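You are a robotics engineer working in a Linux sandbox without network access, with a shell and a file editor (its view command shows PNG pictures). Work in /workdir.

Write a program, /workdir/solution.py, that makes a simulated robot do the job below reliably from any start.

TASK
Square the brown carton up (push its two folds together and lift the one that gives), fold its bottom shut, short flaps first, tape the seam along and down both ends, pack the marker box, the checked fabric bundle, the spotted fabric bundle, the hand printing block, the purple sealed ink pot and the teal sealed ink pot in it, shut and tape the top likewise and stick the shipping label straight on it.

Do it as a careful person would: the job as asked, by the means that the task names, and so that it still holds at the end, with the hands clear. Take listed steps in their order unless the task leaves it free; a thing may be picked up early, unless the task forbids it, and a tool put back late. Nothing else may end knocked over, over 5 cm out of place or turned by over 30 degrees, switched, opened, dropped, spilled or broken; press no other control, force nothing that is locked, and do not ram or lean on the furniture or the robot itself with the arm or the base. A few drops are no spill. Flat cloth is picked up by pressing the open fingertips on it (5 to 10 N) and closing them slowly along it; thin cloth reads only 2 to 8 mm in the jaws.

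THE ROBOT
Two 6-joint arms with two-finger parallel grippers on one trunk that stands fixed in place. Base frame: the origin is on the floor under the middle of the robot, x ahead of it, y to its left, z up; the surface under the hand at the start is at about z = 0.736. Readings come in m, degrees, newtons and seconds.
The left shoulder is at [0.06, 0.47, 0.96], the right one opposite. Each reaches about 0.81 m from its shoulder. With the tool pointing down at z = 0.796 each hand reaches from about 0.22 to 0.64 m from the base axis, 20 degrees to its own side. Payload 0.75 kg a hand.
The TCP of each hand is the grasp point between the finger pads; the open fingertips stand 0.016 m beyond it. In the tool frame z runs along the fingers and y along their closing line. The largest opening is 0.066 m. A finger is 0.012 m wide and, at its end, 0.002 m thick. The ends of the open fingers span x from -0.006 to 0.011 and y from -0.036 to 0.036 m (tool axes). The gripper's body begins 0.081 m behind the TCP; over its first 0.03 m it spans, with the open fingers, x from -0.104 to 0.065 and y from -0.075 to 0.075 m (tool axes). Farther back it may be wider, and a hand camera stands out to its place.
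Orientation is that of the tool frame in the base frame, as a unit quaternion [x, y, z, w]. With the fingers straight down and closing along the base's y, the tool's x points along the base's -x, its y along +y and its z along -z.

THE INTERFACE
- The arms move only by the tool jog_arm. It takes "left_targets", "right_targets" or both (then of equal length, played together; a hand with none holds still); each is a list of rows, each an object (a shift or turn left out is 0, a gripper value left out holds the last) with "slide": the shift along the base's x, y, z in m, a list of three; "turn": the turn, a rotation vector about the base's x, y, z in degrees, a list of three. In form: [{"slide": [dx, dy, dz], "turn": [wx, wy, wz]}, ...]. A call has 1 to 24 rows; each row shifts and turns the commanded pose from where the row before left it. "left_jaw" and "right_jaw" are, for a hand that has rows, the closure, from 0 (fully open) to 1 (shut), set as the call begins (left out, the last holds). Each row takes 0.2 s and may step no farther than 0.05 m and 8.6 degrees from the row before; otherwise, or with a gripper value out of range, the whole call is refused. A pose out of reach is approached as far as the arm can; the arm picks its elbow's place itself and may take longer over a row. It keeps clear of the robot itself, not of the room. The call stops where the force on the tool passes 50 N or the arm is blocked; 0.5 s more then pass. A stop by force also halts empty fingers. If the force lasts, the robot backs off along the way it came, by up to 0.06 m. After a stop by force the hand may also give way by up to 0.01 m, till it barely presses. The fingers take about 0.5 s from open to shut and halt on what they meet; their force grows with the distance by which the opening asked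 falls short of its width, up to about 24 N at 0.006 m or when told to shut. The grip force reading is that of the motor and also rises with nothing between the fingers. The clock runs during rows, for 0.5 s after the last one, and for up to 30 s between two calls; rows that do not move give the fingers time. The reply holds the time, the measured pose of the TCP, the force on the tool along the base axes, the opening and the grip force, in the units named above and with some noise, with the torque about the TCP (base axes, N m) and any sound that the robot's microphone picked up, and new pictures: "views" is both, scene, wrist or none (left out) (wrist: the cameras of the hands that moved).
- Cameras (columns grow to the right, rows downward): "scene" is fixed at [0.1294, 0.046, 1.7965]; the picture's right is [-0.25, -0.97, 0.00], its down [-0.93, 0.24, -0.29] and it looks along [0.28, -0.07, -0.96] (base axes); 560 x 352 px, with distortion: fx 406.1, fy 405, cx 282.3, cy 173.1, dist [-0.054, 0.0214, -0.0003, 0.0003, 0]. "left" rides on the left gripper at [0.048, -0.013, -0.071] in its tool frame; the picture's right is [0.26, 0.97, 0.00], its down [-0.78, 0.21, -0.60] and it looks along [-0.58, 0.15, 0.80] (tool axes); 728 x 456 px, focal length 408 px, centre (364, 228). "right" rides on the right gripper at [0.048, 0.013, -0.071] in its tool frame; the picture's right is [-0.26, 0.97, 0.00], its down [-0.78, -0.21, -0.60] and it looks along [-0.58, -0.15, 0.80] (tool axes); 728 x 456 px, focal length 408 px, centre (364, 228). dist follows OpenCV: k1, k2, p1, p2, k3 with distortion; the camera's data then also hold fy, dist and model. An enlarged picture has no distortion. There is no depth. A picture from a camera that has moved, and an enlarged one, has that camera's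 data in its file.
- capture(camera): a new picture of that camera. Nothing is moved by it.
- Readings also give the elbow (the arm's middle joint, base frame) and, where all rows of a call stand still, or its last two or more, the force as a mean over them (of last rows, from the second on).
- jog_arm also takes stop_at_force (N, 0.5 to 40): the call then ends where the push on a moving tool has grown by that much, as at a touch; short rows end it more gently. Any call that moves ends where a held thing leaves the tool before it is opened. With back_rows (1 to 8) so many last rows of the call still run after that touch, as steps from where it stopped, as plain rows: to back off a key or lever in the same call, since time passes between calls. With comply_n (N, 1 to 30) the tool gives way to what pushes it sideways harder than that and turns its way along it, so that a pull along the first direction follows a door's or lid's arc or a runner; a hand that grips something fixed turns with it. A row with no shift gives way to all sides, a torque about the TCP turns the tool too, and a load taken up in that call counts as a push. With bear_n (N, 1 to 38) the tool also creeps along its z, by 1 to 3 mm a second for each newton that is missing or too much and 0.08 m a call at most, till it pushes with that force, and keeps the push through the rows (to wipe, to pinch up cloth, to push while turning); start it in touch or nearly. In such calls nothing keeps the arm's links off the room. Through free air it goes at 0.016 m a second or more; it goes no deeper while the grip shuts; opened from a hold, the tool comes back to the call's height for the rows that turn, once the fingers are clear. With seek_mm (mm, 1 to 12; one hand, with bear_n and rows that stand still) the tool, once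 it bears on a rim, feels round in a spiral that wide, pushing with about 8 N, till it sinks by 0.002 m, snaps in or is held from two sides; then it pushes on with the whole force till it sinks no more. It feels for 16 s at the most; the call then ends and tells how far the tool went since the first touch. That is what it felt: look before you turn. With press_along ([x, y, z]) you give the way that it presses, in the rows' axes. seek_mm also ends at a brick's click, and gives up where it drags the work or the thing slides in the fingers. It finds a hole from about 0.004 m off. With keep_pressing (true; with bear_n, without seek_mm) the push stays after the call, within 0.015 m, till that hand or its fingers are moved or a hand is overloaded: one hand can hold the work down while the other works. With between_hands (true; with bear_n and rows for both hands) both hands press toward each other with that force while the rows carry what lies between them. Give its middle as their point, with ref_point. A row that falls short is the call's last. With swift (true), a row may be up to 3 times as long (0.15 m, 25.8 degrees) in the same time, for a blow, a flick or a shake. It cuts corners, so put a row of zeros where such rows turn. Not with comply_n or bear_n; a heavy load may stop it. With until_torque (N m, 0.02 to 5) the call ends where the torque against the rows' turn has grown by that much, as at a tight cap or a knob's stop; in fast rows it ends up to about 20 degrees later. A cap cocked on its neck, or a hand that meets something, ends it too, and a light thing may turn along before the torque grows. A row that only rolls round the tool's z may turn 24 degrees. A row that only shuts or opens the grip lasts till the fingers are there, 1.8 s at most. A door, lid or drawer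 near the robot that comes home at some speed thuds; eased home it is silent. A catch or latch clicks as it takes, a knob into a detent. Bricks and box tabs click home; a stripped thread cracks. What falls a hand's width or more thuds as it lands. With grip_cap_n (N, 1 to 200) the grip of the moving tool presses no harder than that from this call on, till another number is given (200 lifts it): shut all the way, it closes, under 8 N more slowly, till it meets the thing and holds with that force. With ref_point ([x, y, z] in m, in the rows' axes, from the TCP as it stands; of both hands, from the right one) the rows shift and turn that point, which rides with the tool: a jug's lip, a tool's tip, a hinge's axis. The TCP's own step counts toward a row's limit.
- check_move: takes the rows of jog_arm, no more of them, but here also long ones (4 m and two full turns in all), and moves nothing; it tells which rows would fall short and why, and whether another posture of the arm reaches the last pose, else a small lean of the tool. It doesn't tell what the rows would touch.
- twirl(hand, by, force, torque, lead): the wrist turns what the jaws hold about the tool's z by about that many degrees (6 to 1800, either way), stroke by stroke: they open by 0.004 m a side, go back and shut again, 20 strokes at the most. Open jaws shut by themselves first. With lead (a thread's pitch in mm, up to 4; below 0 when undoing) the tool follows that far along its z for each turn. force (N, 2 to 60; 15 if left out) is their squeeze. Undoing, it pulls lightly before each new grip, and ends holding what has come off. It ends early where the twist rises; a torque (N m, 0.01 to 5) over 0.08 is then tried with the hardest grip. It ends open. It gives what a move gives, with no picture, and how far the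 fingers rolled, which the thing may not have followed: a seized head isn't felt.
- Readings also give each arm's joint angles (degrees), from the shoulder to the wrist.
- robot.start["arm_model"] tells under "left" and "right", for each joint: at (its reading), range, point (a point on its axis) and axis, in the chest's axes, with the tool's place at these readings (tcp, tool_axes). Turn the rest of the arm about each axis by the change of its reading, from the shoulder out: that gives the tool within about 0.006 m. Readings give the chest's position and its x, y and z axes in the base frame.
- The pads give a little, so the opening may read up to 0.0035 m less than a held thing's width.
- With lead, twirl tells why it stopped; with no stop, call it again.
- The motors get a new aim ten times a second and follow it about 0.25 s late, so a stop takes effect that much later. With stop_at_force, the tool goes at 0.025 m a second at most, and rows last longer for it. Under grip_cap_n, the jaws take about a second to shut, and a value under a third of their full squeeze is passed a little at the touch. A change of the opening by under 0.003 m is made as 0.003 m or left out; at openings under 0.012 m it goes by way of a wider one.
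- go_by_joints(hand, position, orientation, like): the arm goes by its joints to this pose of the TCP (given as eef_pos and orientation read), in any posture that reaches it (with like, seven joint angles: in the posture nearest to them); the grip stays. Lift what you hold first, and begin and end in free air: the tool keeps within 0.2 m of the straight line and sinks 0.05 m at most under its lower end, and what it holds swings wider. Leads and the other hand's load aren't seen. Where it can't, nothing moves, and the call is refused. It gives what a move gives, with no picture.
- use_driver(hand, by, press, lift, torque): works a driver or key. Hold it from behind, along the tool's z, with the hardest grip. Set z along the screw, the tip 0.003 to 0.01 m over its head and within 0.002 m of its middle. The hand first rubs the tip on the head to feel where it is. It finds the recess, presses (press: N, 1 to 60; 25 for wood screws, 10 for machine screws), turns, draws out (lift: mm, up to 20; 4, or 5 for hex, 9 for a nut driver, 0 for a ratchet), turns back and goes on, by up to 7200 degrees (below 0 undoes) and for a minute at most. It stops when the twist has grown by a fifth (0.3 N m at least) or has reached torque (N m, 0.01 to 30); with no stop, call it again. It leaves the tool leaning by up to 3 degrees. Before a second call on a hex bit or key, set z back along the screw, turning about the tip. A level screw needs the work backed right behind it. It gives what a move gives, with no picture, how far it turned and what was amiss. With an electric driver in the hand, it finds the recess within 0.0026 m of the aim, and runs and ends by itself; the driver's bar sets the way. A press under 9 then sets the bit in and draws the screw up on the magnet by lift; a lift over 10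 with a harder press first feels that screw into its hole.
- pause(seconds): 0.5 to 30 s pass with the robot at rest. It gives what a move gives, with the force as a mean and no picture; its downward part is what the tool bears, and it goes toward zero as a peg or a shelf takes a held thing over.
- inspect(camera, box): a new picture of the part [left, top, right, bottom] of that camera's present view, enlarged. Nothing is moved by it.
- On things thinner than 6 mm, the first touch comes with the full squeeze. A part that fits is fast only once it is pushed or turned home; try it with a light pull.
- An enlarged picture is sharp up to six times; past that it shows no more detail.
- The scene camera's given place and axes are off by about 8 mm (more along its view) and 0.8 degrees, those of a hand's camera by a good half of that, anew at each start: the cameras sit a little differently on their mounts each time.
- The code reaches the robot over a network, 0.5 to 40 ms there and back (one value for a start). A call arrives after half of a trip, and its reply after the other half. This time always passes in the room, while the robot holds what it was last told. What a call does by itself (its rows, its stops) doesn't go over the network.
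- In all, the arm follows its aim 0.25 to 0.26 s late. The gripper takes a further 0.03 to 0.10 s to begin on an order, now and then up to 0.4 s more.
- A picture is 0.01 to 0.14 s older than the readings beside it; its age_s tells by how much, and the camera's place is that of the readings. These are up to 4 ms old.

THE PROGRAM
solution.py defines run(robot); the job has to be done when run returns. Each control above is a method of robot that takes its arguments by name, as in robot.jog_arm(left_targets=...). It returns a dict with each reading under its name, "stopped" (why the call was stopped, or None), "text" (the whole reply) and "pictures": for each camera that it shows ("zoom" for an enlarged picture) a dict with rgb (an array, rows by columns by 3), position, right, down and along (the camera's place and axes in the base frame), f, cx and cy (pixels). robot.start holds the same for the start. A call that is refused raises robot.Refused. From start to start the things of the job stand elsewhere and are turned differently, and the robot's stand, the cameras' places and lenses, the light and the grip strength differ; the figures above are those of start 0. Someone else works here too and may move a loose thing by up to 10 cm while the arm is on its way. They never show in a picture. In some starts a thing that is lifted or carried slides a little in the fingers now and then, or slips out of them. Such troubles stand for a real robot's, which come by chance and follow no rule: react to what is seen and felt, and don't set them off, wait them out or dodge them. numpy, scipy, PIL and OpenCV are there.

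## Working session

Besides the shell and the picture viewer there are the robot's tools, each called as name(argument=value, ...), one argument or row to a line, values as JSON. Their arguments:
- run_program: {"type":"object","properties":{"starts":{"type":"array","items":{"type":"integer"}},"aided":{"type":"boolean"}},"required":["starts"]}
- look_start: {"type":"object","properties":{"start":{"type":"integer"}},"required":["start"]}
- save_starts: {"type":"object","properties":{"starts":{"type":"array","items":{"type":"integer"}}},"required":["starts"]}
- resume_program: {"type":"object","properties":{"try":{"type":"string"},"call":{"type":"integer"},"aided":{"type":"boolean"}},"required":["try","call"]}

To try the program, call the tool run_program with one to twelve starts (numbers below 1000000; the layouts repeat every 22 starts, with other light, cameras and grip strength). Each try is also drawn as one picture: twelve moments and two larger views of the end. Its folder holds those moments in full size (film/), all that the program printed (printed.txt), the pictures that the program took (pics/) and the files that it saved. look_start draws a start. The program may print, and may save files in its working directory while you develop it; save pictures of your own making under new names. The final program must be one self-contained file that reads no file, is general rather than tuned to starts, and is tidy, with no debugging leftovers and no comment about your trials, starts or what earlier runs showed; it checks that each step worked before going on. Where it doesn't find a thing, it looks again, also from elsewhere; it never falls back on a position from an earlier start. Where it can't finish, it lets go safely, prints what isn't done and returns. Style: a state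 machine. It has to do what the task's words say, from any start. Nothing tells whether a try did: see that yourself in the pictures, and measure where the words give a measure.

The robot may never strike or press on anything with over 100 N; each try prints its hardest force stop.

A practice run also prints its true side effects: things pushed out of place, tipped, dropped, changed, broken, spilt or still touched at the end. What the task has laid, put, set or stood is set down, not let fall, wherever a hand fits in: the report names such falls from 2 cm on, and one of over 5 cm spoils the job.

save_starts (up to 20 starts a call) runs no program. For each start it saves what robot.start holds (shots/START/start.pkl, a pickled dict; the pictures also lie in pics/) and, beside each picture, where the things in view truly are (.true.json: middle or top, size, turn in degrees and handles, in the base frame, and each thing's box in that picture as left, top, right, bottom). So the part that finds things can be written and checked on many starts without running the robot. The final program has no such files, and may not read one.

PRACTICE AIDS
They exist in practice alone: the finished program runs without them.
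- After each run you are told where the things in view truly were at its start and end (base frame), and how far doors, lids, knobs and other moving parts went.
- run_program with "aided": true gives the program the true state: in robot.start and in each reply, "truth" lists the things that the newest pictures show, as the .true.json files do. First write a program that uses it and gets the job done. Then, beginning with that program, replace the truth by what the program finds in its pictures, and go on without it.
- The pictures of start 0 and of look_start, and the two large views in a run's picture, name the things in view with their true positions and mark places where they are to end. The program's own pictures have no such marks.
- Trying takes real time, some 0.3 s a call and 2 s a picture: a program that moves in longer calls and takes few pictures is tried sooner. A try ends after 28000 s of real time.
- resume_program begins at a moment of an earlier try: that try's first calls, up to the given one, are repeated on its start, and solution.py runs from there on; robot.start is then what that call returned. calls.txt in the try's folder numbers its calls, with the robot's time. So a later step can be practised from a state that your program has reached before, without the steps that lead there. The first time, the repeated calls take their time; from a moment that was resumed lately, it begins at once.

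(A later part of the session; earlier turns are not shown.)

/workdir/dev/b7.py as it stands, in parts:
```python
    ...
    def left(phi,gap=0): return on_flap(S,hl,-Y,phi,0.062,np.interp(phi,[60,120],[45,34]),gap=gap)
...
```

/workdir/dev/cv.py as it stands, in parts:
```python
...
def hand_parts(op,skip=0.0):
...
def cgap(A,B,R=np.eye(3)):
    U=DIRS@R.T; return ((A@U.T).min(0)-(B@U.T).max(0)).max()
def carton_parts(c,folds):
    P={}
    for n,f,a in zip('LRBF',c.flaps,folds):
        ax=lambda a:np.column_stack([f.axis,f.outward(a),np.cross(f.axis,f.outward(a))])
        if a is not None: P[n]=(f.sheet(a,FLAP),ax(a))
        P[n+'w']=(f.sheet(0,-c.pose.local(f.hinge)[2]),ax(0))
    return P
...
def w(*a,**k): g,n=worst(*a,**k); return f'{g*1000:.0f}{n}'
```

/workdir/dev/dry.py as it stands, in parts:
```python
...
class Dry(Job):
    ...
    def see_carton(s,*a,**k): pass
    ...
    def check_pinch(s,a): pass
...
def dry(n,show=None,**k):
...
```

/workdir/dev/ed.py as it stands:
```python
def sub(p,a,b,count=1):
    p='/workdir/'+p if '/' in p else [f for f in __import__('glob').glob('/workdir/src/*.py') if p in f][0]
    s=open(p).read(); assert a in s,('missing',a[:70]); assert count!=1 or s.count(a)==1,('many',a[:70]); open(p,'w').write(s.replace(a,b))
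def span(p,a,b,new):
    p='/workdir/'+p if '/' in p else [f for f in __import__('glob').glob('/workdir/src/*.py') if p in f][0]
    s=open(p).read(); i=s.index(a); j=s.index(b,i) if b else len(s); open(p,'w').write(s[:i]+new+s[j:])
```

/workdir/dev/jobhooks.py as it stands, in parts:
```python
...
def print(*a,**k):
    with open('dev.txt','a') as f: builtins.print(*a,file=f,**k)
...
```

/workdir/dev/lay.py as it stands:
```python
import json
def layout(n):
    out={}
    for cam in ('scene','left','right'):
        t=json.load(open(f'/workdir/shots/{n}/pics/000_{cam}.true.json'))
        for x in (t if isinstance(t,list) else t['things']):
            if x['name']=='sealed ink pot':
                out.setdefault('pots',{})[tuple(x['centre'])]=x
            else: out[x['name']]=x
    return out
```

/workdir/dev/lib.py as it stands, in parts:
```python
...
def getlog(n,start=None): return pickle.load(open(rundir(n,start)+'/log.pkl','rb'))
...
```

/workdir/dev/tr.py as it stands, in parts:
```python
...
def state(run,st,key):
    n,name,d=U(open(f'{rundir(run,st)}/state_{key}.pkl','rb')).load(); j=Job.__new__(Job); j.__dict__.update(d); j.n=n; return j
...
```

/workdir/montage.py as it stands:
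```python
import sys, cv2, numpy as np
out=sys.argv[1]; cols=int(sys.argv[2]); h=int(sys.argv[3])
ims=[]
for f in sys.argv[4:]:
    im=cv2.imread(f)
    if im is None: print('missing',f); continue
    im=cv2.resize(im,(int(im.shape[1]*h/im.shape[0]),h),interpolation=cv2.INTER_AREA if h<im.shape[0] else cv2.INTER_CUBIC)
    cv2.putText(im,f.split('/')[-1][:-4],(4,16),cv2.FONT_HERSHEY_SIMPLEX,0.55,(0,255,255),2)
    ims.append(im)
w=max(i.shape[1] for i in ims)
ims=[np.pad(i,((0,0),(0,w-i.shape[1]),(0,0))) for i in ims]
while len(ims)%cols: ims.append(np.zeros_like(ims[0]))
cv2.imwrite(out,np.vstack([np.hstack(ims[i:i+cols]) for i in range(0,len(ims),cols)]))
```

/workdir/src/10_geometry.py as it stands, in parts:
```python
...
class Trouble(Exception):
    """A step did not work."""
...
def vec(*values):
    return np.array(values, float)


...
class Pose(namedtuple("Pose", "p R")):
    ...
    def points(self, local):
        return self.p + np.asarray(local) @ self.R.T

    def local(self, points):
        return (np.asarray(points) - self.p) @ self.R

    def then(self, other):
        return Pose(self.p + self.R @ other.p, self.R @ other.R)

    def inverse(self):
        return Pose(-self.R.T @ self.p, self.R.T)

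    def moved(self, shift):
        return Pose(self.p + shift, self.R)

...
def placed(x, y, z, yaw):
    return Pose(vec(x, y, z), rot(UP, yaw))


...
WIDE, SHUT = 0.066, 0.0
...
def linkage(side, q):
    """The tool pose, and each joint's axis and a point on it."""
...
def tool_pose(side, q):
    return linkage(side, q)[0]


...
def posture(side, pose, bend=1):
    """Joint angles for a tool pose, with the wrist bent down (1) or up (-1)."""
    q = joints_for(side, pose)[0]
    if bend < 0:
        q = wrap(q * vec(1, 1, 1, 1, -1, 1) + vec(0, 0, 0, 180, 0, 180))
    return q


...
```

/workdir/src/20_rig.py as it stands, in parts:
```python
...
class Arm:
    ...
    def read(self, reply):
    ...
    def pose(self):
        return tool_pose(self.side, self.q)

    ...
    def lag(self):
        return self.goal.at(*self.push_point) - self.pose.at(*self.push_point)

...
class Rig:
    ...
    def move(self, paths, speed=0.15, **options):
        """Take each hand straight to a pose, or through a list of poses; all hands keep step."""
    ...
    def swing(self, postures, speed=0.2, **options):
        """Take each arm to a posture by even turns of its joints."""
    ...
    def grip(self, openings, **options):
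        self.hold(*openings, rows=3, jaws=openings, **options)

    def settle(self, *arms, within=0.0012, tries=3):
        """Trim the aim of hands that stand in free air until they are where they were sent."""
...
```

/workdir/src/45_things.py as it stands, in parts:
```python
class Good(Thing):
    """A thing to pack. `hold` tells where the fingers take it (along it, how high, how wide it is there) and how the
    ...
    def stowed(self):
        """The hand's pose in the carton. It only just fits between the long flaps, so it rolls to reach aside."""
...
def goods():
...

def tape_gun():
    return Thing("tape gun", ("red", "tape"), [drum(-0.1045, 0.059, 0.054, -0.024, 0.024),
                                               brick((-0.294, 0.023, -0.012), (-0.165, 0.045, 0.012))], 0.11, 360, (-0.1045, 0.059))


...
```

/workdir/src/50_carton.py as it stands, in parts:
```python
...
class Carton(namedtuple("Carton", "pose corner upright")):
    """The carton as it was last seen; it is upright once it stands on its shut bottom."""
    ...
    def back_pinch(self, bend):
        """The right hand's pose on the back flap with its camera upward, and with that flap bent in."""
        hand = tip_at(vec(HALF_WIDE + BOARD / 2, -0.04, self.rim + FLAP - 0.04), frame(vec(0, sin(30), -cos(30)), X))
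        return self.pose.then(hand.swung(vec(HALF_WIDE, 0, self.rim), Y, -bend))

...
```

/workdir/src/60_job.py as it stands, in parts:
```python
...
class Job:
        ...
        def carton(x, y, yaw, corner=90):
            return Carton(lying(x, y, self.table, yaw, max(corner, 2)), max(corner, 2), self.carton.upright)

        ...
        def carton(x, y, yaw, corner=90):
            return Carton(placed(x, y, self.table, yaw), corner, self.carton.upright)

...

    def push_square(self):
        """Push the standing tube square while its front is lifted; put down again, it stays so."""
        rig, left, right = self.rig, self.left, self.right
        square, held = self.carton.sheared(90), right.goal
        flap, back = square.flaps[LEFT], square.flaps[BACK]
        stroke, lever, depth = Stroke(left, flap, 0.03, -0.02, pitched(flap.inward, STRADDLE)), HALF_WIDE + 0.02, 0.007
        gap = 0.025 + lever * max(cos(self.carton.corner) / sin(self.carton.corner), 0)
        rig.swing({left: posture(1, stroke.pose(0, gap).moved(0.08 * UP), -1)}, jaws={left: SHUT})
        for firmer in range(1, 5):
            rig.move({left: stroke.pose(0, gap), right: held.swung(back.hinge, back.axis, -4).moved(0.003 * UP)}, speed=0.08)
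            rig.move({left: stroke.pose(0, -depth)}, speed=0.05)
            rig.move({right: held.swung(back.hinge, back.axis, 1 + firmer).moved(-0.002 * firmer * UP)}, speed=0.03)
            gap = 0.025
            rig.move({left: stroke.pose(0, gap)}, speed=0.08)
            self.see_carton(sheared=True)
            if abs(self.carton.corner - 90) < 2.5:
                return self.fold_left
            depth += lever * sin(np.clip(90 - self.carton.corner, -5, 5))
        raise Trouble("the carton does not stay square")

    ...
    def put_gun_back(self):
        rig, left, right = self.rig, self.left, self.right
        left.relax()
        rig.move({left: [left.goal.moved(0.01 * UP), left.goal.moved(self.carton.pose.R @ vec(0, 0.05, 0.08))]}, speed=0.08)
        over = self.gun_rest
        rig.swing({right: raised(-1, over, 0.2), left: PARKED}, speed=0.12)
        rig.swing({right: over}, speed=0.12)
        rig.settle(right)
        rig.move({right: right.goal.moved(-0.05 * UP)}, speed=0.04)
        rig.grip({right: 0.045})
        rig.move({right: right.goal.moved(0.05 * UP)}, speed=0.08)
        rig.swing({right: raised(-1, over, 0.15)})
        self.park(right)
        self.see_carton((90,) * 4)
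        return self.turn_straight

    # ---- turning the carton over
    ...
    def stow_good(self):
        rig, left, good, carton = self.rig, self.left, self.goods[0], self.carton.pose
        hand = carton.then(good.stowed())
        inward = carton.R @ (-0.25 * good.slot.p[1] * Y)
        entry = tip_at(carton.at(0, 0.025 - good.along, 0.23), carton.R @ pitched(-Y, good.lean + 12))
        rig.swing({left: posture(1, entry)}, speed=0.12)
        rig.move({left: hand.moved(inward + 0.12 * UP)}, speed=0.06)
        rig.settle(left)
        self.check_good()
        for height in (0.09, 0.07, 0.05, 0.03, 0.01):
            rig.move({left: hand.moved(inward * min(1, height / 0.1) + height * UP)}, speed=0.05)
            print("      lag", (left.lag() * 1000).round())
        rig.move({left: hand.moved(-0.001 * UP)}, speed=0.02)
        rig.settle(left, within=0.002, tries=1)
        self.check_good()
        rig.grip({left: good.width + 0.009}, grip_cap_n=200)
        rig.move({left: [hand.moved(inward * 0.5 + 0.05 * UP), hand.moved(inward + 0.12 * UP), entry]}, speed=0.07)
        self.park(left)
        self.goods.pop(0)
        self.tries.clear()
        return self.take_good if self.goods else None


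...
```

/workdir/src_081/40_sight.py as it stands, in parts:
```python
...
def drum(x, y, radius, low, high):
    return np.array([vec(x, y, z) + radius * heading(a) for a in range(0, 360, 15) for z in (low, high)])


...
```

```bash
cd /workdir; cat dev/tr.py; python dev/tr.py 091 1 stow_good4 16 l; cat dev/dry.py; cat src/30_calibration.py | head -60
```

```text
exec(open('/workdir/dev/lib.py').read())
class U(pickle.Unpickler):
    def persistent_load(s,n): return globals().get(n)
def state(run,st,key):
    n,name,d=U(open(f'{rundir(run,st)}/state_{key}.pkl','rb')).load(); j=Job.__new__(Job); j.__dict__.update(d); j.n=n; return j
def trace(run,st,key,count,hands='lr',skip=0,frame=None):
    j=state(run,st,key); S=frame or j.carton.pose; L=[e for e in getlog(run,st) if j.n+skip<e['n']<=j.n+skip+count]
    for e in L:
        if 'q' not in e or e['name'] in('inspect','capture'): continue
        s=f"{e['n']}"
        for n,side in (('left',1),('right',-1)):
            if n[0] not in hands: continue
            P,G=tool_pose(side,e['q'][n]),tool_pose(side,e['goal'][n]); i=lambda v:' '.join(str(int(round(x))) for x in v)
            s+=f" | {n[0]} tip {i(S.local(P.at(*TIP))*1000)} e {i((P.at(*TIP)-G.at(*TIP))@S.R*1000)} rot {i(turn_of(P.R@G.R.T)@S.R)} push {i(e['push'][n]@S.R)} F {i(-np.array(e['r'][n+'_ft_force'])@S.R)} op {e['r'][n+'_opening']*1000:.1f}"
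        print(s,e['r'].get('heard') or '')
if __name__=='__main__' and len(sys.argv)>1:
    a=sys.argv; trace(int(a[1]),int(a[2]),a[3],int(a[4]),*(a[5:6] or ['lr']),*map(int,a[6:7]))
567 | l tip -1 21 229 e -1 1 -1 rot 0 0 0 push 0 0 0 F 10 -10 3 op 41.0 
568 | l tip -38 -56 154 e -1 1 -2 rot 0 0 0 push 0 0 0 F 13 -16 2 op 41.0 
569 | l tip -37 -56 156 e 0 0 -1 rot 0 0 0 push 0 0 0 F 11 -13 1 op 41.0 
570 | l tip -36 -59 125 e 1 0 -1 rot 0 0 0 push 0 0 0 F 0 -2 -2 op 41.0 
571 | l tip -37 -62 107 e 1 -1 0 rot 0 0 0 push 0 0 0 F 12 -15 -2 op 41.0 
572 | l tip -37 -66 86 e 1 -1 -1 rot 0 0 0 push 0 0 0 F 11 -15 -3 op 41.0 
573 | l tip -36 -70 66 e 2 -1 0 rot 0 0 0 push 0 0 0 F 11 -15 -3 op 41.0 
574 | l tip -36 -75 53 e 2 -3 7 rot -1 0 0 push 0 0 0 F 10 -15 -8 op 41.0 
575 | l tip -32 -82 53 e 5 -8 17 rot -2 -1 0 push 0 0 0 F 10 -13 -14 op 41.0 
576 | l tip -33 -82 52 e 4 -8 16 rot -3 -2 -1 push 0 0 0 F -12 14 -19 op 41.0 
577 | l tip -33 -83 54 e 4 -9 18 rot -3 -2 -1 push 0 0 0 F 3 -2 -4 op 52.5 
579 | l tip -26 -92 231 e -7 9 -21 rot -1 -1 0 push 0 0 0 F -14 16 1 op 53.0 
580 | l tip -140 536 327 e -6 7 -23 rot 0 -1 -1 push 0 0 0 F -5 -1 -4 op 53.0 
exec(open('/workdir/dev/lib.py').read());exec(open('/workdir/dev/lay.py').read())
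class DryRig(Rig):
    def __init__(s):
        s.left,s.right=s.arms=Arm('left',1),Arm('right',-1); s.trace=[]; s.reply={}; s.time=0
        for a in s.arms: a.read_q=PARKED.copy(); a.reading=a.pose; a.rest(); a.opening=WIDE
    def play(s,tracks,jaws=None,**o):
        for a,op in (jaws or {}).items(): a.opening=op
        n=len(next(iter(tracks.values()))); s.time+=0.2*n+0.5
        for i in range(n):
            for a,t in tracks.items():
                jump=np.abs(t[i]-a.goal_q).max(); a.goal_q=a.read_q=np.array(t[i]); s.trace.append((a.side,a.goal_q,jump,s.left.goal_q,s.right.goal_q,a.opening))
    def go_by_joints(s,a,q): a.goal_q=a.read_q=np.array(q); s.time+=2
    def heard(s,x): return True
    def look(s,a): pass
    def overlook(s,*a): pass
class Dry(Job):
    def __init__(s,n,edge=0.27,gun=None):
        global Rig
        keep=Rig; Rig=lambda r:DryRig(); Job.__init__(s,None); Rig=keep
        l=s.l=layout(n); c=l['brown carton']; s.table=s.left.table=s.right.table=c['foot_top_z'][0]; yaw=c['yaw']+90
        m=np.array(c['centre'])-heading(yaw+90)*HALF_WIDE; s.carton=Carton(lying(*m[:2],s.table,yaw,2),2,False); G=pickle.load(open("/workdir/tmp/guns.pkl","rb"))[n]; s.edge=placed(*G["edge"]); s.gunp=gun or placed(*(G["gun"] or (0.68,-0.32,0.76,6)))
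    def find(s,thing,arm,height=0.0):
        if thing.pose: return
        if thing is s.gun: thing.pose=s.gunp or placed(0.604,-0.381,s.table+height,4); return
        t=s.l.get(thing.name) or sorted(s.l['pots'].values(),key=lambda x:x['centre'][0])[-('teal' in thing.name)]
        thing.pose=placed(*t['centre'][:2],s.table+height,wrap(t['yaw']+90*('marker' not in thing.name),thing.period))
    def confirm(s,*a): pass
    def see_lying_carton(s,middle,corner=90): s.carton=Carton(lying(*middle[:2],s.table,0,corner),corner,s.carton.upright)
    def see_carton(s,*a,**k): pass
    def see_flat_carton(s): pass
    def squeeze(s,st,*a,**k):
        Job.squeeze(s,st,*a); c=(st[-1]+(2,))[2]; return math.sqrt(0.24**2+0.17**2+2*0.24*0.17*cos(c))
    def feel_table(s,p): pass
    def check_pinch(s,a): pass
    def check_gun(s): pass
    def check_good(s): pass
    def see_gun_in_hand(s): s.rig.swing({s.right: posture(-1, s.gun_hand(-0.17, 0.025, 0).moved(0.03 * s.carton.pose.R[:, 0]))})
    def lay_tape(s,st,t): s.move_gun(*st)
    def report(s,name):
        o=f'{name:14s} t={s.rig.time:.0f}'
        for side in (1,-1):
            T=[t for t in s.rig.trace if t[0]==side]
            if T:
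                Q=np.array([t[1] for t in T]); W=np.array([linkage(side,q)[2][3] for q in Q]); m=min((Q-JOINT_RANGE[:,0]).min(),(JOINT_RANGE[:,1]-Q).min()); low=W[W[:,0]<0.2]
                o+=f" | {'LR'[side<0]} q2 {Q[:,2].min():.0f} q4 {Q[np.abs(Q[:,4]).argmin(),4]:.0f} rng {m:.0f} jump {max(t[2] for t in T):.0f}"+(f" wrist {low[low[:,2].argmin()].round(2)}" if len(low) and low[:,2].min()<0.98 else '')
        s.rig.trace=[]; return o
def dry(n,show=None,**k):
    j=Dry(n,**k); state=j.take_stock
    while state:
        name=state.__name__
        try: state=state()
        except Trouble as e: print(n,name,'TROUBLE',e); state=None
        r=j.report(name)
        if show is None or name in show: print(n,r)
    return j


# ------------------------------------------------------------- calibration
# The joints' zeros and the cameras' mounts are off. They are found by matching features between pictures
# taken in many postures and adjusting the errors and the features' places until all pictures agree.

PARKED = vec(-15, -32, 112, 0, 100, -15)
SURVEY = np.array([
    (-9, 14, 120, 77, 86, -42), (-4, 2, 143, 104, 63, -46), (-14, -16, 131, 91, 54, 63), (-9, -1, 125, 105, 50, 69),
    (31, 24, 50, 43, 93, 77), (22, 36, 33, 45, 107, 78), (62, -4, 92, -28, 63, 138), (61, -5, 146, -101, 52, 37),
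    (36, 45, 27, -16, 111, -37), (49, 23, 47, -20, 96, -109), (69, -2, 98, -75, 71, -126),
    (62, -13, 131, -98, 40, -118), (25, -10, 105, 0, 70, 0), (5, 0, 100, 10, 100, -20)], float)
ERROR_SPREAD = np.r_[np.tile([4.0] * 5 + [2.0] + [0.004] * 3 + [0.4] * 3, 2), [0.008] * 3 + [0.8] * 3]


class Shot:
    """A picture's features, and how its camera's pose follows from the errors (left arm, right arm, scene)."""

    def __init__(self, picture, arm=None):
        self.picture, self.stated = picture, stated_pose(picture)
        self.side, self.q = (arm.side, arm.read_q) if arm else (0, None)
        self.columns = {1: slice(0, 12), -1: slice(12, 24), 0: slice(24, 30)}[self.side]
        grey = cv2.cvtColor(picture["rgb"], cv2.COLOR_RGB2GRAY)
        grey = cv2.convertScaleAbs(grey, alpha=220 / max(np.percentile(grey, 99), 60))
        lit = cv2.erode(cv2.morphologyEx(grey, cv2.MORPH_CLOSE, np.ones((15, 15), np.uint8)), np.ones((9, 9), np.uint8))
        points, marks = cv2.SIFT_create(1500, contrastThreshold=0.025).detectAndCompute(grey, np.uint8(lit > 50))
        pixels = np.array([point.pt for point in points]).reshape(-1, 2) + 0.25
        self.xy = (pixels - vec(picture["cx"], picture["cy"])) / picture["f"]
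        self.marks = np.sqrt(marks / marks.sum(1, keepdims=True)) if len(points) else np.zeros((0, 128))

    def pose(self, errors):
        if self.side:
            return hand_camera(self.side, self.q, self.stated, errors[self.columns])
        return scene_camera(self.stated, errors[self.columns])

    def slopes(self, errors):
        """How the camera shifts and turns (in radians) with each error."""
        slopes, degree = np.zeros((6, 30)), math.radians(1)
        if self.side:
            tool, axes, points = linkage(self.side, self.q + errors[self.columns][:6])
            none = np.zeros((3, 3))
            slopes[:, self.columns] = np.block([[np.cross(axes, self.pose(errors).p - points).T * degree, tool.R, none],
                                                [axes.T * degree, none, tool.R * degree]])
        else:
            slopes[:, self.columns] = np.diag([1, 1, 1, degree, degree, degree])
        return slopes

    def rays(self, errors):
        rays = np.c_[self.xy, np.ones(len(self.xy))] @ self.pose(errors).R.T
        return rays / np.linalg.norm(rays, axis=1, keepdims=True)

    def view(self, errors):
        return View(self.picture, self.pose(errors))


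def matches(a, b, errors):
    """Pairs of features that look alike and fit one relative pose of the two cameras."""
    if min(len(a.xy), len(b.xy)) < 10 or a.side == b.side == 0:
        return []
    likeness = a.marks @ b.marks.T
```

```bash
cd /workdir; ls runs/091_start1 runs/091_start1/pics | head -80; cat dev/cv.py dev/lib.py dev/montage.py dev/mk.sh; grep -c . runs/091_start1/calls.txt; python - <<'E'
exec(open('/workdir/dev/tr.py').read().split("if __name__")[0])
L=getlog(91,1)
for e in L:
    if 566<e['n']<582 and 'q' in e:
        print(e['n'],e['name'],e['q']['left'].round(),e['goal']['left'].round())
    if e['n'] in (577,): print(e['r']['text'][:600])
    if e['n']==581: print([ (t['name'],t['centre'],t.get('tilt')) for t in e['r']['truth'] if 'carton' not in t['name']])
E
```

```text
runs/091_start1:
calls.txt
dev.txt
film
film.png
log.pkl
pics
printed.txt
s504_over.png
s524_stow_good2.png
s533_over.png
s555_stow_good3.png
s561_over.png
s578_stow_good4.png
s589_over.png
s649_take_good9.png
solution.py
state_end.pkl
state_leave_good1.pkl
state_leave_good2.pkl
state_leave_good3.pkl
state_leave_good4.pkl
state_stow_good2.pkl
state_stow_good3.pkl
state_stow_good4.pkl
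state_take_good3.pkl
state_take_good4.pkl
state_take_good5.pkl
state_take_good6.pkl
state_take_good7.pkl
state_take_good8.pkl
state_take_good9.pkl
views.pkl

runs/091_start1/pics:
542_zoom.json
542_zoom.png
543_zoom.json
543_zoom.png
544_zoom.json
544_zoom.png
545_zoom.json
545_zoom.png
546_zoom.json
546_zoom.png
547_zoom.json
547_zoom.png
548_zoom.json
548_zoom.png
549_zoom.json
549_zoom.png
550_zoom.json
550_zoom.png
551_zoom.json
551_zoom.png
552_zoom.json
552_zoom.png
553_zoom.json
553_zoom.png
559_left.json
559_left.png
560_left.json
560_left.png
579_zoom.json
579_zoom.png
580_zoom.json
580_zoom.png
581_zoom.json
581_zoom.png
582_zoom.json
582_zoom.png
583_zoom.json
583_zoom.png
589_left.json
589_left.png
590_left.json
590_left.png
611_zoom.json
611_zoom.png
612_zoom.json
exec(open('/workdir/dev/tr.py').read().replace("__name__=='__main__'","False"))
def hand_parts(op,skip=0.0):
    P={}
    for s in (1,-1):
        pts=[]
        for d in (skip,0.06,0.065,0.09):
            w,t=np.interp(d,[0,0.065],[0.006,0.027]),np.interp(d,[0,0.06],[0.002,0.027])
            pts+=[(0.0025*(1-d/0.09)+x,s*(op/2+y),d) for x in (-w,w) for y in (0,t)]
        P['f+' if s>0 else 'f-']=pts
    P['rail']=brick((-0.018,-0.075,0.09),(0.018,0.075,0.114)); P['cam']=brick((0.03,-0.026,0.086),(0.064,0.026,0.108))
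    P['block']=[(x,y,d) for x,d in ((-0.106,0.112),(-0.115,0.133),(-0.075,0.152),(-0.03,0.125),(-0.03,0.15)) for y in (-0.024,0.024)]
    P['wrist']=brick((-0.038,-0.032,0.114),(0.03,0.032,0.24))
    return {k:np.array(v,float)*vec(1,1,-1)+TIP*UP for k,v in P.items()}
_c=np.array([heading(a) for a in range(0,360,3)]); _r=np.random.default_rng(0).normal(size=(500,3))
DIRS=np.vstack([_c,_c[:,[2,0,1]],_c[:,[1,2,0]],_r/np.linalg.norm(_r,axis=1)[:,None]])
def cgap(A,B,R=np.eye(3)):
    U=DIRS@R.T; return ((A@U.T).min(0)-(B@U.T).max(0)).max()
def carton_parts(c,folds):
    P={}
    for n,f,a in zip('LRBF',c.flaps,folds):
        ax=lambda a:np.column_stack([f.axis,f.outward(a),np.cross(f.axis,f.outward(a))])
        if a is not None: P[n]=(f.sheet(a,FLAP),ax(a))
        P[n+'w']=(f.sheet(0,-c.pose.local(f.hinge)[2]),ax(0))
    return P
def worst(pose,op,parts,skip=0.02,ignore=()):
    H={k:pose.points(v) for k,v in hand_parts(op,skip).items()}; best=(9,'')
    for n,(B,R) in parts.items():
        U=DIRS@R.T; m=(B@U.T).max(0)
        for k,A in H.items():
            if k+n in ignore or k[0]+n in ignore: continue
            g=((A@U.T).min(0)-m).max()
            if g<best[0]: best=(g,k+n)
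    return best
def w(*a,**k): g,n=worst(*a,**k); return f'{g*1000:.0f}{n}'
import glob as _g
exec(''.join(open(f).read() for f in sorted(_g.glob('/workdir/src/*.py'))))
import json,pickle,glob,os,sys,time
np.set_printoptions(precision=4,suppress=True,linewidth=200)
def rundir(n,start=None): return glob.glob(f'/workdir/runs/{int(n):03d}_start{"*" if start is None else start}')[0]
def getlog(n,start=None): return pickle.load(open(rundir(n,start)+'/log.pkl','rb'))
def out(im,name='m'): cv2.imwrite(f'/workdir/tmp/{name}.png',np.ascontiguousarray(im[:,:,::-1]))
def loadpic(f):
    f=f[:-4] if f.endswith('.png') else f
    p=json.load(open(f+'.json'))
    p={k:(np.array(v) if isinstance(v,list) else v) for k,v in p.items()}
    p['rgb']=cv2.imread(f+'.png')[:,:,::-1].copy()
    return p
def tile(ims,cols):
    h=max(i.shape[0] for i in ims);w=max(i.shape[1] for i in ims)
    ims=[np.pad(i,((0,h-i.shape[0]),(0,w-i.shape[1]),(0,0))) for i in ims]
    while len(ims)%cols: ims.append(np.zeros_like(ims[0]))
    return np.vstack([np.hstack(ims[i:i+cols]) for i in range(0,len(ims),cols)])
def getview(n,start,call):
    V=pickle.load(open(rundir(n,start)+'/views.pkl','rb')); d=V[call if call>=0 else sorted(V)[call]]
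    return View(dict(d['pic'],rgb=cv2.imdecode(d['png'],1)),Pose(*d['pose']),d['tint'])
COL=dict(table=(0,90,0),grey=(90,90,90),card=(200,140,60),tape=(255,200,0),red=(255,0,0),blue=(0,0,255),teal=(0,200,200),purple=(160,0,255),pink=(255,120,200),green=(0,255,0),lilac=(200,180,255),white=(255,255,255))
def classes(v):
    im=np.zeros_like(v.rgb)
    for k,c in COL.items(): im[v.colours[k]]=c
    return im
def drawn(v,pieces,col=(0,255,255),im=None):
    im=v.rgb.copy() if im is None else im
    cv2.drawContours(im,cv2.findContours(outline(v,pieces),1,2)[0],-1,col,1); return im
#!/bin/bash
# mk.sh 'python config lines' [extra files]
cd /workdir/dev; c="$1"; shift; (cat ../src/*.py jobhooks.py "$@"; echo; echo "$c") > ../solution.py; python3 -m py_compile ../solution.py
649
567 jog_arm [ 44.  21.  88.  42.  46. -67.] [ 44.  21.  87.  42.  46. -67.]
568 jog_arm [ 49.  49.  52.  40.  72. -50.] [ 49.  49.  51.  39.  72. -49.]
569 jog_arm [ 49.  49.  51.  39.  73. -49.] [ 49.  49.  51.  39.  72. -49.]
570 jog_arm [ 49.  52.  52.  40.  70. -52.] [ 49.  51.  53.  40.  69. -52.]
571 jog_arm [ 49.  54.  52.  40.  68. -52.] [ 49.  53.  53.  41.  68. -53.]
572 jog_arm [ 50.  56.  51.  41.  67. -53.] [ 50.  56.  52.  41.  66. -54.]
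573 jog_arm [ 50.  59.  49.  41.  66. -54.] [ 50.  58.  51.  42.  65. -55.]
574 jog_arm [ 50.  61.  48.  42.  65. -55.] [ 50.  61.  49.  42.  64. -55.]
575 jog_arm [ 50.  62.  46.  42.  64. -55.] [ 50.  63.  48.  42.  64. -56.]
576 jog_arm [ 50.  62.  48.  44.  63. -58.] [ 50.  63.  48.  42.  64. -56.]
577 jog_arm [ 50.  61.  48.  43.  63. -59.] [ 50.  63.  48.  42.  64. -56.]
clock: 705.5
left_eef_pos: [0.3661, -0.0825, 0.8073]
left_orientation: [0.685, 0.634, -0.344, 0.105]
left_ft_force: [-3.0, 2.1, 3.8]
left_mean force: [-2.56, 2.5, 3.09]
left_ft_torque: [0.22, -0.54, 0.15]
left_opening: 0.0525
left_grip_force: 0.1
left_joint angles: [49.5, 61.0, 0.0, 48.2, 45.3, 63.1, -63.6]
left_elbow: [0.2489, 0.2491, 1.054]
left hand out of reach, approached as far as the arm can: row 1 (row 1: the arm can't take that pose from this posture; short by 0.0 m and 7.0 degrees)
right_eef_pos: [0.2381, -0.5184, 1.1008]
right_orientation: [0.017, 1.0, -0.004, -0.001]
right_ft_force
578 inspect [ 50.  61.  48.  43.  63. -59.] [ 50.  61.  48.  43.  63. -59.]
579 jog_arm [ 50.  40.  59.  48.  57. -67.] [ 50.  43.  48.  43.  63. -59.]
580 jog_arm [-18. -34. 118.   0.  95. -18.] [-15. -32. 112.   0. 100. -15.]
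581 inspect [-18. -34. 118.   0.  95. -18.] [-15. -32. 112.   0. 100. -15.]
[('marker box', [0.428, -0.062, 0.751], 0), ('checked fabric bundle', [0.424, 0.051, 0.757], 0), ('spotted fabric bundle', [0.35, 0.051, 0.757], 0), ('hand printing block', [0.427, -0.045, 0.782], 0), ('sealed ink pot', [0.353, -0.091, 0.762], 0), ('sealed ink pot', [0.424, 0.255, 0.754], 0), ('shipping label', [0.492, -0.471, 0.809], 0), ('label feeder', [0.518, -0.469, 0.771], 0), ('tissue paper pack', [0.536, 0.56, 0.749], 0)]cat: dev/montage.py: No such file or directory
```

```bash
cd /workdir; ls . dev; python - <<'E'
exec(open('/workdir/dev/cv.py').read())
j=state(91,1,'stow_good4'); L={e['n']:e for e in getlog(91,1)}
P=carton_parts(j.carton,(0,0,0,0))
for n in range(570,577):
    p=tool_pose(1,L[n]['q']['left']); g=tool_pose(1,L[n]['goal']['left'])
    print(n,w(p,0.044,P),w(g,0.044,P),w(p,0.044,P,ignore=('railF','railB','railFw','railBw')))
H=hand_parts(0.044)
print((j.carton.pose.local(p.points(H['block']))*1000).round())
print((j.carton.pose.local(linkage(1,L[576]['q']['left'])[2][2:4])*1000).round())
for gd in goods():
    h=j.carton.pose.then(gd.stowed()); print(gd.name,w(h,gd.width,P),w(h,gd.width,P,ignore=('railF','railB','railFw','railBw')),posture(1,h).round())
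print(pickle.load(open(glob.glob('shots/*/start.pkl')[0],'rb'))['arm_model']['left'])
E
python montage.py tmp/m.png 2 400 runs/091_start1/s578_stow_good4.png runs/091_start1/pics/581_zoom.png
```

```text
.:
__pycache__
cal
dev
montage.py
pics
runs
shots
solution.py
src
src_081
src_old
start0
tmp

dev:
ana.py
arg.py
b0.py
b1.py
b2.py
b3.py
b4.py
b5.py
b6.py
b7.py
base.py
c1.py
c2.py
col.py
cv.py
dry.py
e1.py
e2.py
e3.py
e4.py
e5.py
ed.py
explore.py
f0.py
f1.py
f2.py
f3.py
fine.py
fit.py
forces.py
from.sh
g1.py
g2.py
g3.py
gun.py
hooks.py
jobhooks.py
k1.py
l1.py
l2.py
last.sh
lay.py
lib.py
m1.py
mk.sh
moved.sh
p1.py
pick_poses.py
q1.py
q2.py
q3.py
q4.py
s1.py
s2.py
s3.py
s4.py
s5.py
sfm.py
sheet.sh
sq.py
t.py
t0.py
t1.py
t2.py
t3.py
t4.py
t5.py
tr.py
u1.py
u2.py
x.py
570 9railB 11railB 23f-F
571 9railB 9railB 22f-F
572 9railB 9railF 22f-F
573 8railB 9railF 18blockR
574 8railB 9railF 8blockR
575 5blockR 8blockR 5blockR
576 7railB 8blockR 7blockR
[[  -9. -107.  206.]
 [  36. -113.  190.]
 [  -1. -103.  227.]
 [  44. -109.  211.]
 [   3.  -59.  219.]
 [  48.  -66.  203.]
 [ -10.  -37.  173.]
 [  35.  -44.  157.]
 [  -1.  -23.  192.]
 [  44.  -30.  176.]]
[[-133.  256.  318.]
 [  42.   34.  217.]]
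marker box 8railB 18wristF [ 55.  50.  75.  -5.  23. -33.]
checked fabric bundle 10railB 18camL [ 57.  49.  72. -22.  48. -19.]
spotted fabric bundle 10railF 17camL [ 50.  59.  53.  17.  80. -43.]
hand printing block 8railF 12blockR [ 57.  49.  66.  -9.  41. -29.]
purple ink pot 8blockR 8blockR [ 50.  63.  48.  42.  64. -56.]
teal ink pot 9railB 14wristB [ 48.  55.  61.  38.  63. -59.]
{'at': [24.31, -8.26, 0.0, 96.96, -0.03, 92.19, 24.19], 'range': [[-175.0, 175.0], [-104.0, 70.0], [0.0, 0.0], [2.0, 178.0], [-175.0, 175.0], [-105.0, 126.0], [-175.0, 175.0]], 'point': [[0.06, 0.47, -0.048], [0.06, 0.47, 0.0], [0.06, 0.47, 0.0], [0.0745, 0.4635, 0.3054], [0.2567, 0.3812, 0.31], [0.3478, 0.34, 0.3122], [0.3463, 0.3408, 0.2075]], 'axis': [[0.0, 0.0, -1.0], [0.4116, 0.9114, 0.0], [0.0, 0.0, 0.0], [0.4116, 0.9114, 0.0], [-0.9111, 0.4115, -0.0225], [0.4116, 0.9114, 0.0006], [0.0141, -0.007, 0.9999]], 'slides': [False, False, False, False, False, False, False], 'tcp': [0.345, 0.3414, 0.1125], 'tool_axes': [[-0.9999, 0.0012, 0.0133], [0.0013, 1.0, 0.007], [-0.0133, 0.007, -0.9999]]}
```

View /workdir/tmp/m.png

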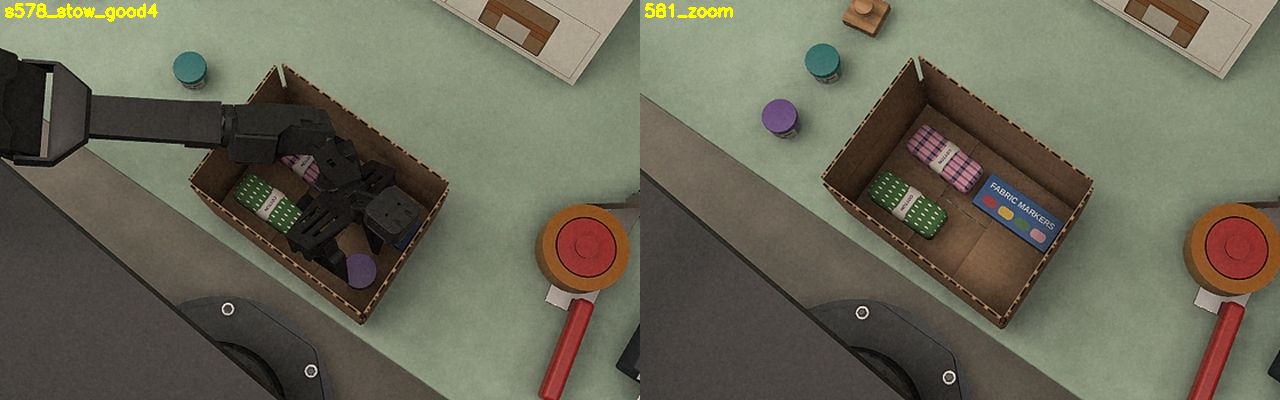

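```bash
cd /workdir; cat > dev/slots.py <<'E'
exec(open('/workdir/dev/cv.py').read())
def solid(g):
    if 'pot' in g.name: return [drum(0,0,0.022,0,0.041)]
    return g.pieces
def check(G,site=placed(0.388,0,0.736,2)):
    c=Carton(site,90,True); P=carton_parts(c,(0,0,0,0)); I={}
    for g in G:
        h=site.then(g.stowed()); own=h.then(g.grip().inverse())
        gap=min([(cgap(np.vstack([own.points(p) for p in solid(g)]),B,R),n) for n,(B,R) in {**I,**P}.items()])
        print(g.name,w(h,g.width+0.009,P),w(h,g.width+0.009,P,ignore=('railF','railB','railFw','railBw')),w(h,g.width+0.009,I,skip=0) if I else '',f'own {gap[0]*1000:.0f}{gap[1]}','tilt',round(math.degrees(math.acos(own.R[2,2]))),(site.local(own.p)*1000).round(),posture(1,h).round())
        rest=site.then(g.slot)
        for i,p in enumerate(solid(g)): I[g.name[:4]+str(i)]=(rest.points(p),rest.R)
E
python - <<'E'
exec(open('/workdir/dev/slots.py').read())
G=goods(); check(G); print()
block,pot=G[3].pieces,G[4].pieces
for a,b,c in [((31,-0.069),(25,-0.016),(18,-0.040)),((31,-0.071),(20,-0.018),(20,-0.045)),((33,-0.075),(28,-0.02),(22,-0.05))]:
    G[3:]=[Good("hand printing block", "card", block, 0.05, 90, (0.004, 0.024, 0.024, a[0]), (-0.034, a[1], 0.007, -96)),
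        Good("purple ink pot", "purple", pot, 0.045, 15, (0.004, 0.023, 0.044, b[0]), (-0.036, b[1], 0.006, -96)),
        Good("teal ink pot", "teal", pot, 0.045, 15, (0.003, 0.023, 0.044, c[0]), (0.031, c[1], 0.027, -90))]
    check(G); print()
E
```

```text
marker box 8railB 17f+Bw  own 9Rw tilt 21 [ 35. -56.  15.] [ 55.  48.  77.  -6.  23. -33.]
checked fabric bundle 10railB 18camL 26f-mark0 own 10Lw tilt 20 [38. 61. 13.] [ 56.  48.  74. -22.  47. -18.]
spotted fabric bundle 10railF 17camL 2f+chec0 own 22chec0 tilt 20 [-38.  63.  13.] [ 49.  57.  56.  17.  79. -43.]
hand printing block 8railF 12blockR 23f-mark0 own 3mark0 tilt 18 [ 39. -36.  35.] [ 57.  48.  68.  -9.  40. -29.]
purple ink pot 8blockR 8blockR -17f+hand1 own 18hand0 tilt 21 [-45. -69.  15.] [ 50.  61.  51.  43.  63. -57.]
teal ink pot 9railB 14wristB -10f+hand0 own 7purp0 tilt 21 [-44. -18.  12.] [ 48.  54.  63.  38.  63. -60.]

marker box 8railB 17f+Bw  own 9Rw tilt 21 [ 35. -56.  15.] [ 55.  48.  77.  -6.  23. -33.]
checked fabric bundle 10railB 18camL 26f-mark0 own 10Lw tilt 20 [38. 61. 13.] [ 56.  48.  74. -22.  47. -18.]
spotted fabric bundle 10railF 17camL 2f+chec0 own 22chec0 tilt 20 [-38.  63.  13.] [ 49.  57.  56.  17.  79. -43.]
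hand printing block 9railB 9blockR 18f+mark0 own 19Fw tilt 19 [-42. -69.  16.] [ 50.  60.  53.  41.  61. -57.]
purple ink pot 9railB 15wristB 9f+mark0 own 6hand0 tilt 21 [-44. -16.  14.] [ 47.  53.  64.  38.  63. -60.]
teal ink pot 8blockR 8blockR 12f-purp0 own 0mark0 tilt 18 [ 38. -40.  34.] [ 57.  49.  66.  -9.  40. -29.]

marker box 8railB 17f+Bw  own 9Rw tilt 21 [ 35. -56.  15.] [ 55.  48.  77.  -6.  23. -33.]
checked fabric bundle 10railB 18camL 26f-mark0 own 10Lw tilt 20 [38. 61. 13.] [ 56.  48.  74. -22.  47. -18.]
spotted fabric bundle 10railF 17camL 2f+chec0 own 22chec0 tilt 20 [-38.  63.  13.] [ 49.  57.  56.  17.  79. -43.]
hand printing block 7blockR 7blockR 18f+mark0 own 19Fw tilt 19 [-42. -71.  16.] [ 50.  60.  52.  41.  62. -57.]
purple ink pot 10railF 19wristB 10f+mark0 own 6hand0 tilt 20 [-44. -18.  13.] [ 49.  56.  58.  32.  68. -54.]
teal ink pot 8blockR 8blockR 13f-purp0 own 0mark0 tilt 18 [ 38. -45.  34.] [ 57.  49.  67.  -7.  38. -30.]

marker box 8railB 17f+Bw  own 9Rw tilt 21 [ 35. -56.  15.] [ 55.  48.  77.  -6.  23. -33.]
checked fabric bundle 10railB 18camL 26f-mark0 own 10Lw tilt 20 [38. 61. 13.] [ 56.  48.  74. -22.  47. -18.]
spotted fabric bundle 10railF 17camL 2f+chec0 own 22chec0 tilt 20 [-38.  63.  13.] [ 49.  57.  56.  17.  79. -43.]
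hand printing block 9blockR 9blockR 17f+mark0 own 19Rw tilt 19 [-42. -75.  16.] [ 50.  60.  53.  44.  60. -59.]
purple ink pot 9railB 14wristB 9f+mark0 own 8hand0 tilt 20 [-44. -20.  14.] [ 47.  53.  66.  41.  60. -63.]
teal ink pot 8railF 8blockR 13f-purp0 own 0mark0 tilt 19 [ 38. -50.  34.] [ 57.  48.  68.  -6.  35. -31.]
```

```bash
cd /workdir; cat dev/ed.py; cat dev/l2.py; ls runs | tail -50 | tr '\n' ' '; grep -l "label" runs/*/solution.py | head
```

```text
def sub(p,a,b,count=1):
    p='/workdir/'+p if '/' in p else [f for f in __import__('glob').glob('/workdir/src/*.py') if p in f][0]
    s=open(p).read(); assert a in s,('missing',a[:70]); assert count!=1 or s.count(a)==1,('many',a[:70]); open(p,'w').write(s.replace(a,b))
def span(p,a,b,new):
    p='/workdir/'+p if '/' in p else [f for f in __import__('glob').glob('/workdir/src/*.py') if p in f][0]
    s=open(p).read(); i=s.index(a); j=s.index(b,i) if b else len(s); open(p,'w').write(s[:i]+new+s[j:])

def main(robot):
    setup(robot,68,313)
    def lab(tag):
        snap(rig,tag,B.p,0.13); t=truth('shipping label'); print(len(LOG),tag,np.round(B.local(t['centre'])*1000),t['yaw'],t['tilt'],t['foot_top_z'],'op',R.opening,rig.reply.get('heard'))
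    A=pitched(heading(55),78)@rot(UP,90)
    if A[0,0]<0: A=A@rot(UP,180)
    B=S.then(Pose(vec(-0.03,0,TOP),rot(UP,-52)))
    T=B.then(tip_at(vec(-0.044,-0.018,0),A))
    rig.move({R:R.goal.moved(UP*0.05)}); q,m=joints_for(-1,T.moved(UP*0.12),R.q); print(q,m,joints_for(-1,T,q))
    rig.swing({R:q}); rig.move({R:T.moved(UP*0.065+B.R[:,0]*0.016)}); rig.settle(R); lab('over'); wsnap(rig,'r',R)
    for h,d in ((0.045,0.013),(0.025,0.004),(0.01,0.0005)):
        rig.move({R:T.moved(UP*h+B.R[:,0]*d)},speed=0.03); lab('h%d'%(h*1000))
    wsnap(rig,'r',R)
    rig.grip({R:0.85}); lab('open'); rig.move({R:R.goal.moved(-level(T.R[:,2])*0.05)},speed=0.03); lab('out'); wsnap(rig,'r',R)
059_start0 060_start0 061_start0 062_start0 063_start1 063_start2 063_start3 063_start4 064_start0 065_start0 066_start0 067_start0 068_start0 069_start0 070_start0 071_start0 071_start10 071_start13 071_start3 071_start4 071_start9 072_start3 073_start10 073_start13 073_start3 073_start4 073_start9 074_start3 075_start17 075_start3 076_start1 076_start17 076_start3 077_start17 078_start1 078_start17 078_start3 079_start1 080_start1 081_start1 082_start1 083_start1 084_start1 085_start1 086_start1 087_start1 088_start1 089_start1 090_start1 091_start1 runs/009_start0/solution.py
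runs/010_start0/solution.py
runs/011_start0/solution.py
runs/012_start0/solution.py
runs/013_start0/solution.py
runs/014_start0/solution.py
runs/015_start0/solution.py
runs/016_start0/solution.py
runs/017_start0/solution.py
runs/018_start0/solution.py
```

```bash
cd /workdir; python - <<'E'
exec(open('dev/ed.py').read())
span('45_','        Good("hand printing','\n\n\ndef tape_gun','''        Good("hand printing block", "card", block, 0.05, 90, (0.004, 0.024, 0.024, 34), (-0.034, -0.074, 0.007, -96)),
        Good("purple ink pot", "purple", pot, 0.045, 15, (0.004, 0.023, 0.044, 26), (-0.036, -0.018, 0.006, -96)),
        Good("teal ink pot", "teal", pot, 0.045, 15, (0.003, 0.023, 0.044, 22), (0.032, -0.044, 0.027, -90))]''')
sub('60_','''            print("      lag", (left.lag() * 1000).round())\n''','''            if height > 0.02 and left.lag()[2] < -0.01:
                raise Trouble("the hand does not go into the carton")\n''')
sub('60_','self.take_good if self.goods else None','self.take_good if self.goods else self.brace')
sub('60_','''    def push_square(self):''','''    def brace(self):
        """Hold the standing carton by its back flap."""
        rig, right = self.rig, self.right
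        self.see_carton(sheared=not self.carton.upright)
        pinch = self.carton.back_pinch(0)
        over = pinch.moved(self.carton.pose.R @ vec(0, -0.035, 0.06))
        rig.swing({right: posture(-1, over.moved(self.carton.pose.R @ vec(-0.03, -0.065, 0.01)))}, jaws={right: 0.046})
        rig.move({right: over}, speed=0.08)
        rig.settle(right, within=0.002)
        rig.move({right: pinch}, speed=0.06)
        rig.grip({right: SHUT})
        self.check_pinch(right)
        return self.push_square

    def push_square(self):''')
sub('60_','''        for firmer in range(1, 5):
''','''        if self.carton.upright:
            return self.fold_left
        for firmer in range(1, 5):
''')
sub('60_','''        return self.turn_straight
''','''        return None if self.carton.upright else self.turn_straight
''')
E
python - <<'E'
exec(open('/workdir/dev/dry.py').read())
dry(1)
E
cat dev/l1.py
dev/mk.sh "SNAPS='all'; RESUME=('091_start1','take_good4')
def patch(j): j.goods=goods()[3:]"
```

```text
1 take_stock     t=0
1 line_up        t=12 | L q2 88 q4 33 rng 28 jump 4 | R q2 96 q4 35 rng 30 jump 4
1 square_up      t=38 | L q2 87 q4 41 rng 26 jump 5 | R q2 94 q4 42 rng 26 jump 4
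1 stand_up       t=60 | R q2 66 q4 12 rng 31 jump 8 wrist [ 0.18 -0.24  0.9 ]
1 push_square    t=74 | L q2 99 q4 12 rng 32 jump 6 | R q2 72 q4 60 rng 43 jump 2
1 fold_left      t=90 | L q2 69 q4 -52 rng 31 jump 5 | R q2 76 q4 60 rng 26 jump 8
1 fold_right     t=111 | L q2 69 q4 -26 rng 31 jump 6 | R q2 113 q4 50 rng 28 jump 5
1 carry_over     t=127 | L q2 98 q4 -17 rng 42 jump 6 | R q2 62 q4 44 rng 24 jump 6
1 fold_front     t=138 | L q2 107 q4 -49 rng 47 jump 0 | R q2 79 q4 44 rng 30 jump 4
1 fold_back      t=165 | L q2 83 q4 -12 rng 45 jump 7 | R q2 96 q4 44 rng 26 jump 5
1 take_gun       t=180 | R q2 113 q4 12 rng 34 jump 8
1 tape_near_end  t=194 | R q2 47 q4 -12 rng 22 jump 8
1 tape_seam      t=220 | L q2 84 q4 33 rng 45 jump 7 | R q2 67 q4 8 rng 5 jump 8
1 tape_far_end   t=234 | R q2 42 q4 -57 rng 18 jump 3
1 put_gun_back   t=257 | L q2 92 q4 54 rng 26 jump 2 | R q2 50 q4 -12 rng 22 jump 8
1 turn_straight  t=278 | L q2 85 q4 33 rng 26 jump 6 | R q2 92 q4 40 rng 26 jump 6
1 lay_over       t=317 | L q2 107 q4 12 rng 26 jump 8 | R q2 112 q4 12 rng 21 jump 7
1 stand_up       t=340 | R q2 53 q4 12 rng 24 jump 7
1 let_go         t=348 | R q2 65 q4 59 rng 26 jump 8
1 take_good      t=359 | L q2 48 q4 63 rng 13 jump 5
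1 stow_good      t=382 | L q2 50 q4 22 rng 22 jump 5
1 take_good      t=393 | L q2 107 q4 30 rng 32 jump 6
1 stow_good      t=415 | L q2 50 q4 40 rng 22 jump 4
1 take_good      t=427 | L q2 72 q4 48 rng 30 jump 5
1 stow_good      t=449 | L q2 42 q4 55 rng 13 jump 4
1 take_good      t=461 | L q2 84 q4 40 rng 30 jump 6
1 stow_good      t=483 | L q2 55 q4 43 rng 11 jump 5
1 take_good      t=496 | L q2 112 q4 22 rng 31 jump 5
1 stow_good      t=517 | L q2 62 q4 30 rng 17 jump 4
1 take_good      t=529 | L q2 103 q4 16 rng 32 jump 6
1 stow_good      t=550 | L q2 67 q4 26 rng 23 jump 4
1 brace          t=558 | R q2 64 q4 59 rng 28 jump 8
1 push_square    t=565 | L q2 112 q4 12 rng 32 jump 6
1 fold_left      t=582 | L q2 93 q4 -47 rng 34 jump 3 | R q2 64 q4 59 rng 26 jump 8
1 fold_right     t=603 | L q2 93 q4 -33 rng 34 jump 5 | R q2 112 q4 50 rng 28 jump 6
1 carry_over     t=617 | L q2 110 q4 -34 rng 36 jump 6 | R q2 73 q4 35 rng 35 jump 7
1 fold_front     t=628 | L q2 110 q4 -51 rng 36 jump 0 | R q2 88 q4 40 rng 41 jump 4
1 fold_back      t=654 | L q2 92 q4 -12 rng 37 jump 7 | R q2 102 q4 40 rng 26 jump 6
1 take_gun       t=669 | R q2 113 q4 12 rng 34 jump 8
1 tape_near_end  t=683 | R q2 64 q4 -12 rng 29 jump 8
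1 tape_seam      t=710 | L q2 92 q4 18 rng 40 jump 7 | R q2 80 q4 8 rng 10 jump 7
1 tape_far_end   t=724 | R q2 51 q4 -44 rng 16 jump 3
1 put_gun_back   t=747 | L q2 99 q4 46 rng 26 jump 3 | R q2 71 q4 -12 rng 26 jump 8

def main(robot):
    setup(robot,62,293)
    def lab(tag):
        t=truth('shipping label'); print(len(LOG),tag,t['centre'],t['yaw'],t['tilt'],t['foot_top_z'],'op',R.opening,rig.reply.get('heard'))
    rig.swing({L:PARKED,R:PARKED},jaws={L:1,R:0.6})
    B=Pose(vec(0.425,-0.494,0.811),np.eye(3))
    A=pitched(heading(55),78)@rot(UP,90)
    if A[0,0]<0: A=A@rot(UP,180)
    T=B.then(tip_at(vec(-0.044,-0.018,0),A)); pre=T.moved(-heading(55)*0.045)
    q,m=joints_for(-1,pre.moved(UP*0.06),vec(-40,0,140,-90,60,0)); print(q,m,joints_for(-1,T,q))
    rig.go_by_joints(R,q); rig.move({R:pre}); rig.settle(R); wsnap(rig,'pre',R); rig.move({R:T},speed=0.04); rig.settle(R); wsnap(rig,'in',R); snap(rig,'in',B.p,0.12)
    rig.grip({R:1},views='scene'); lab('grip')
    rig.move({R:T.moved(vec(-0.01,0,0.01))},speed=0.02); show(rig,'pull',R)
    rig.move({R:T.moved(vec(-0.02,0,0.05))},speed=0.04); show(rig,'pull',R); wsnap(rig,'up',R); snap(rig,'up',B.p,0.12); lab('up')
    rig.move({R:T.moved(vec(-0.0,0,0.2))},speed=0.08); wsnap(rig,'high',R); snap(rig,'high',B.p+UP*0.2,0.12); lab('high'); print(R.q)
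```

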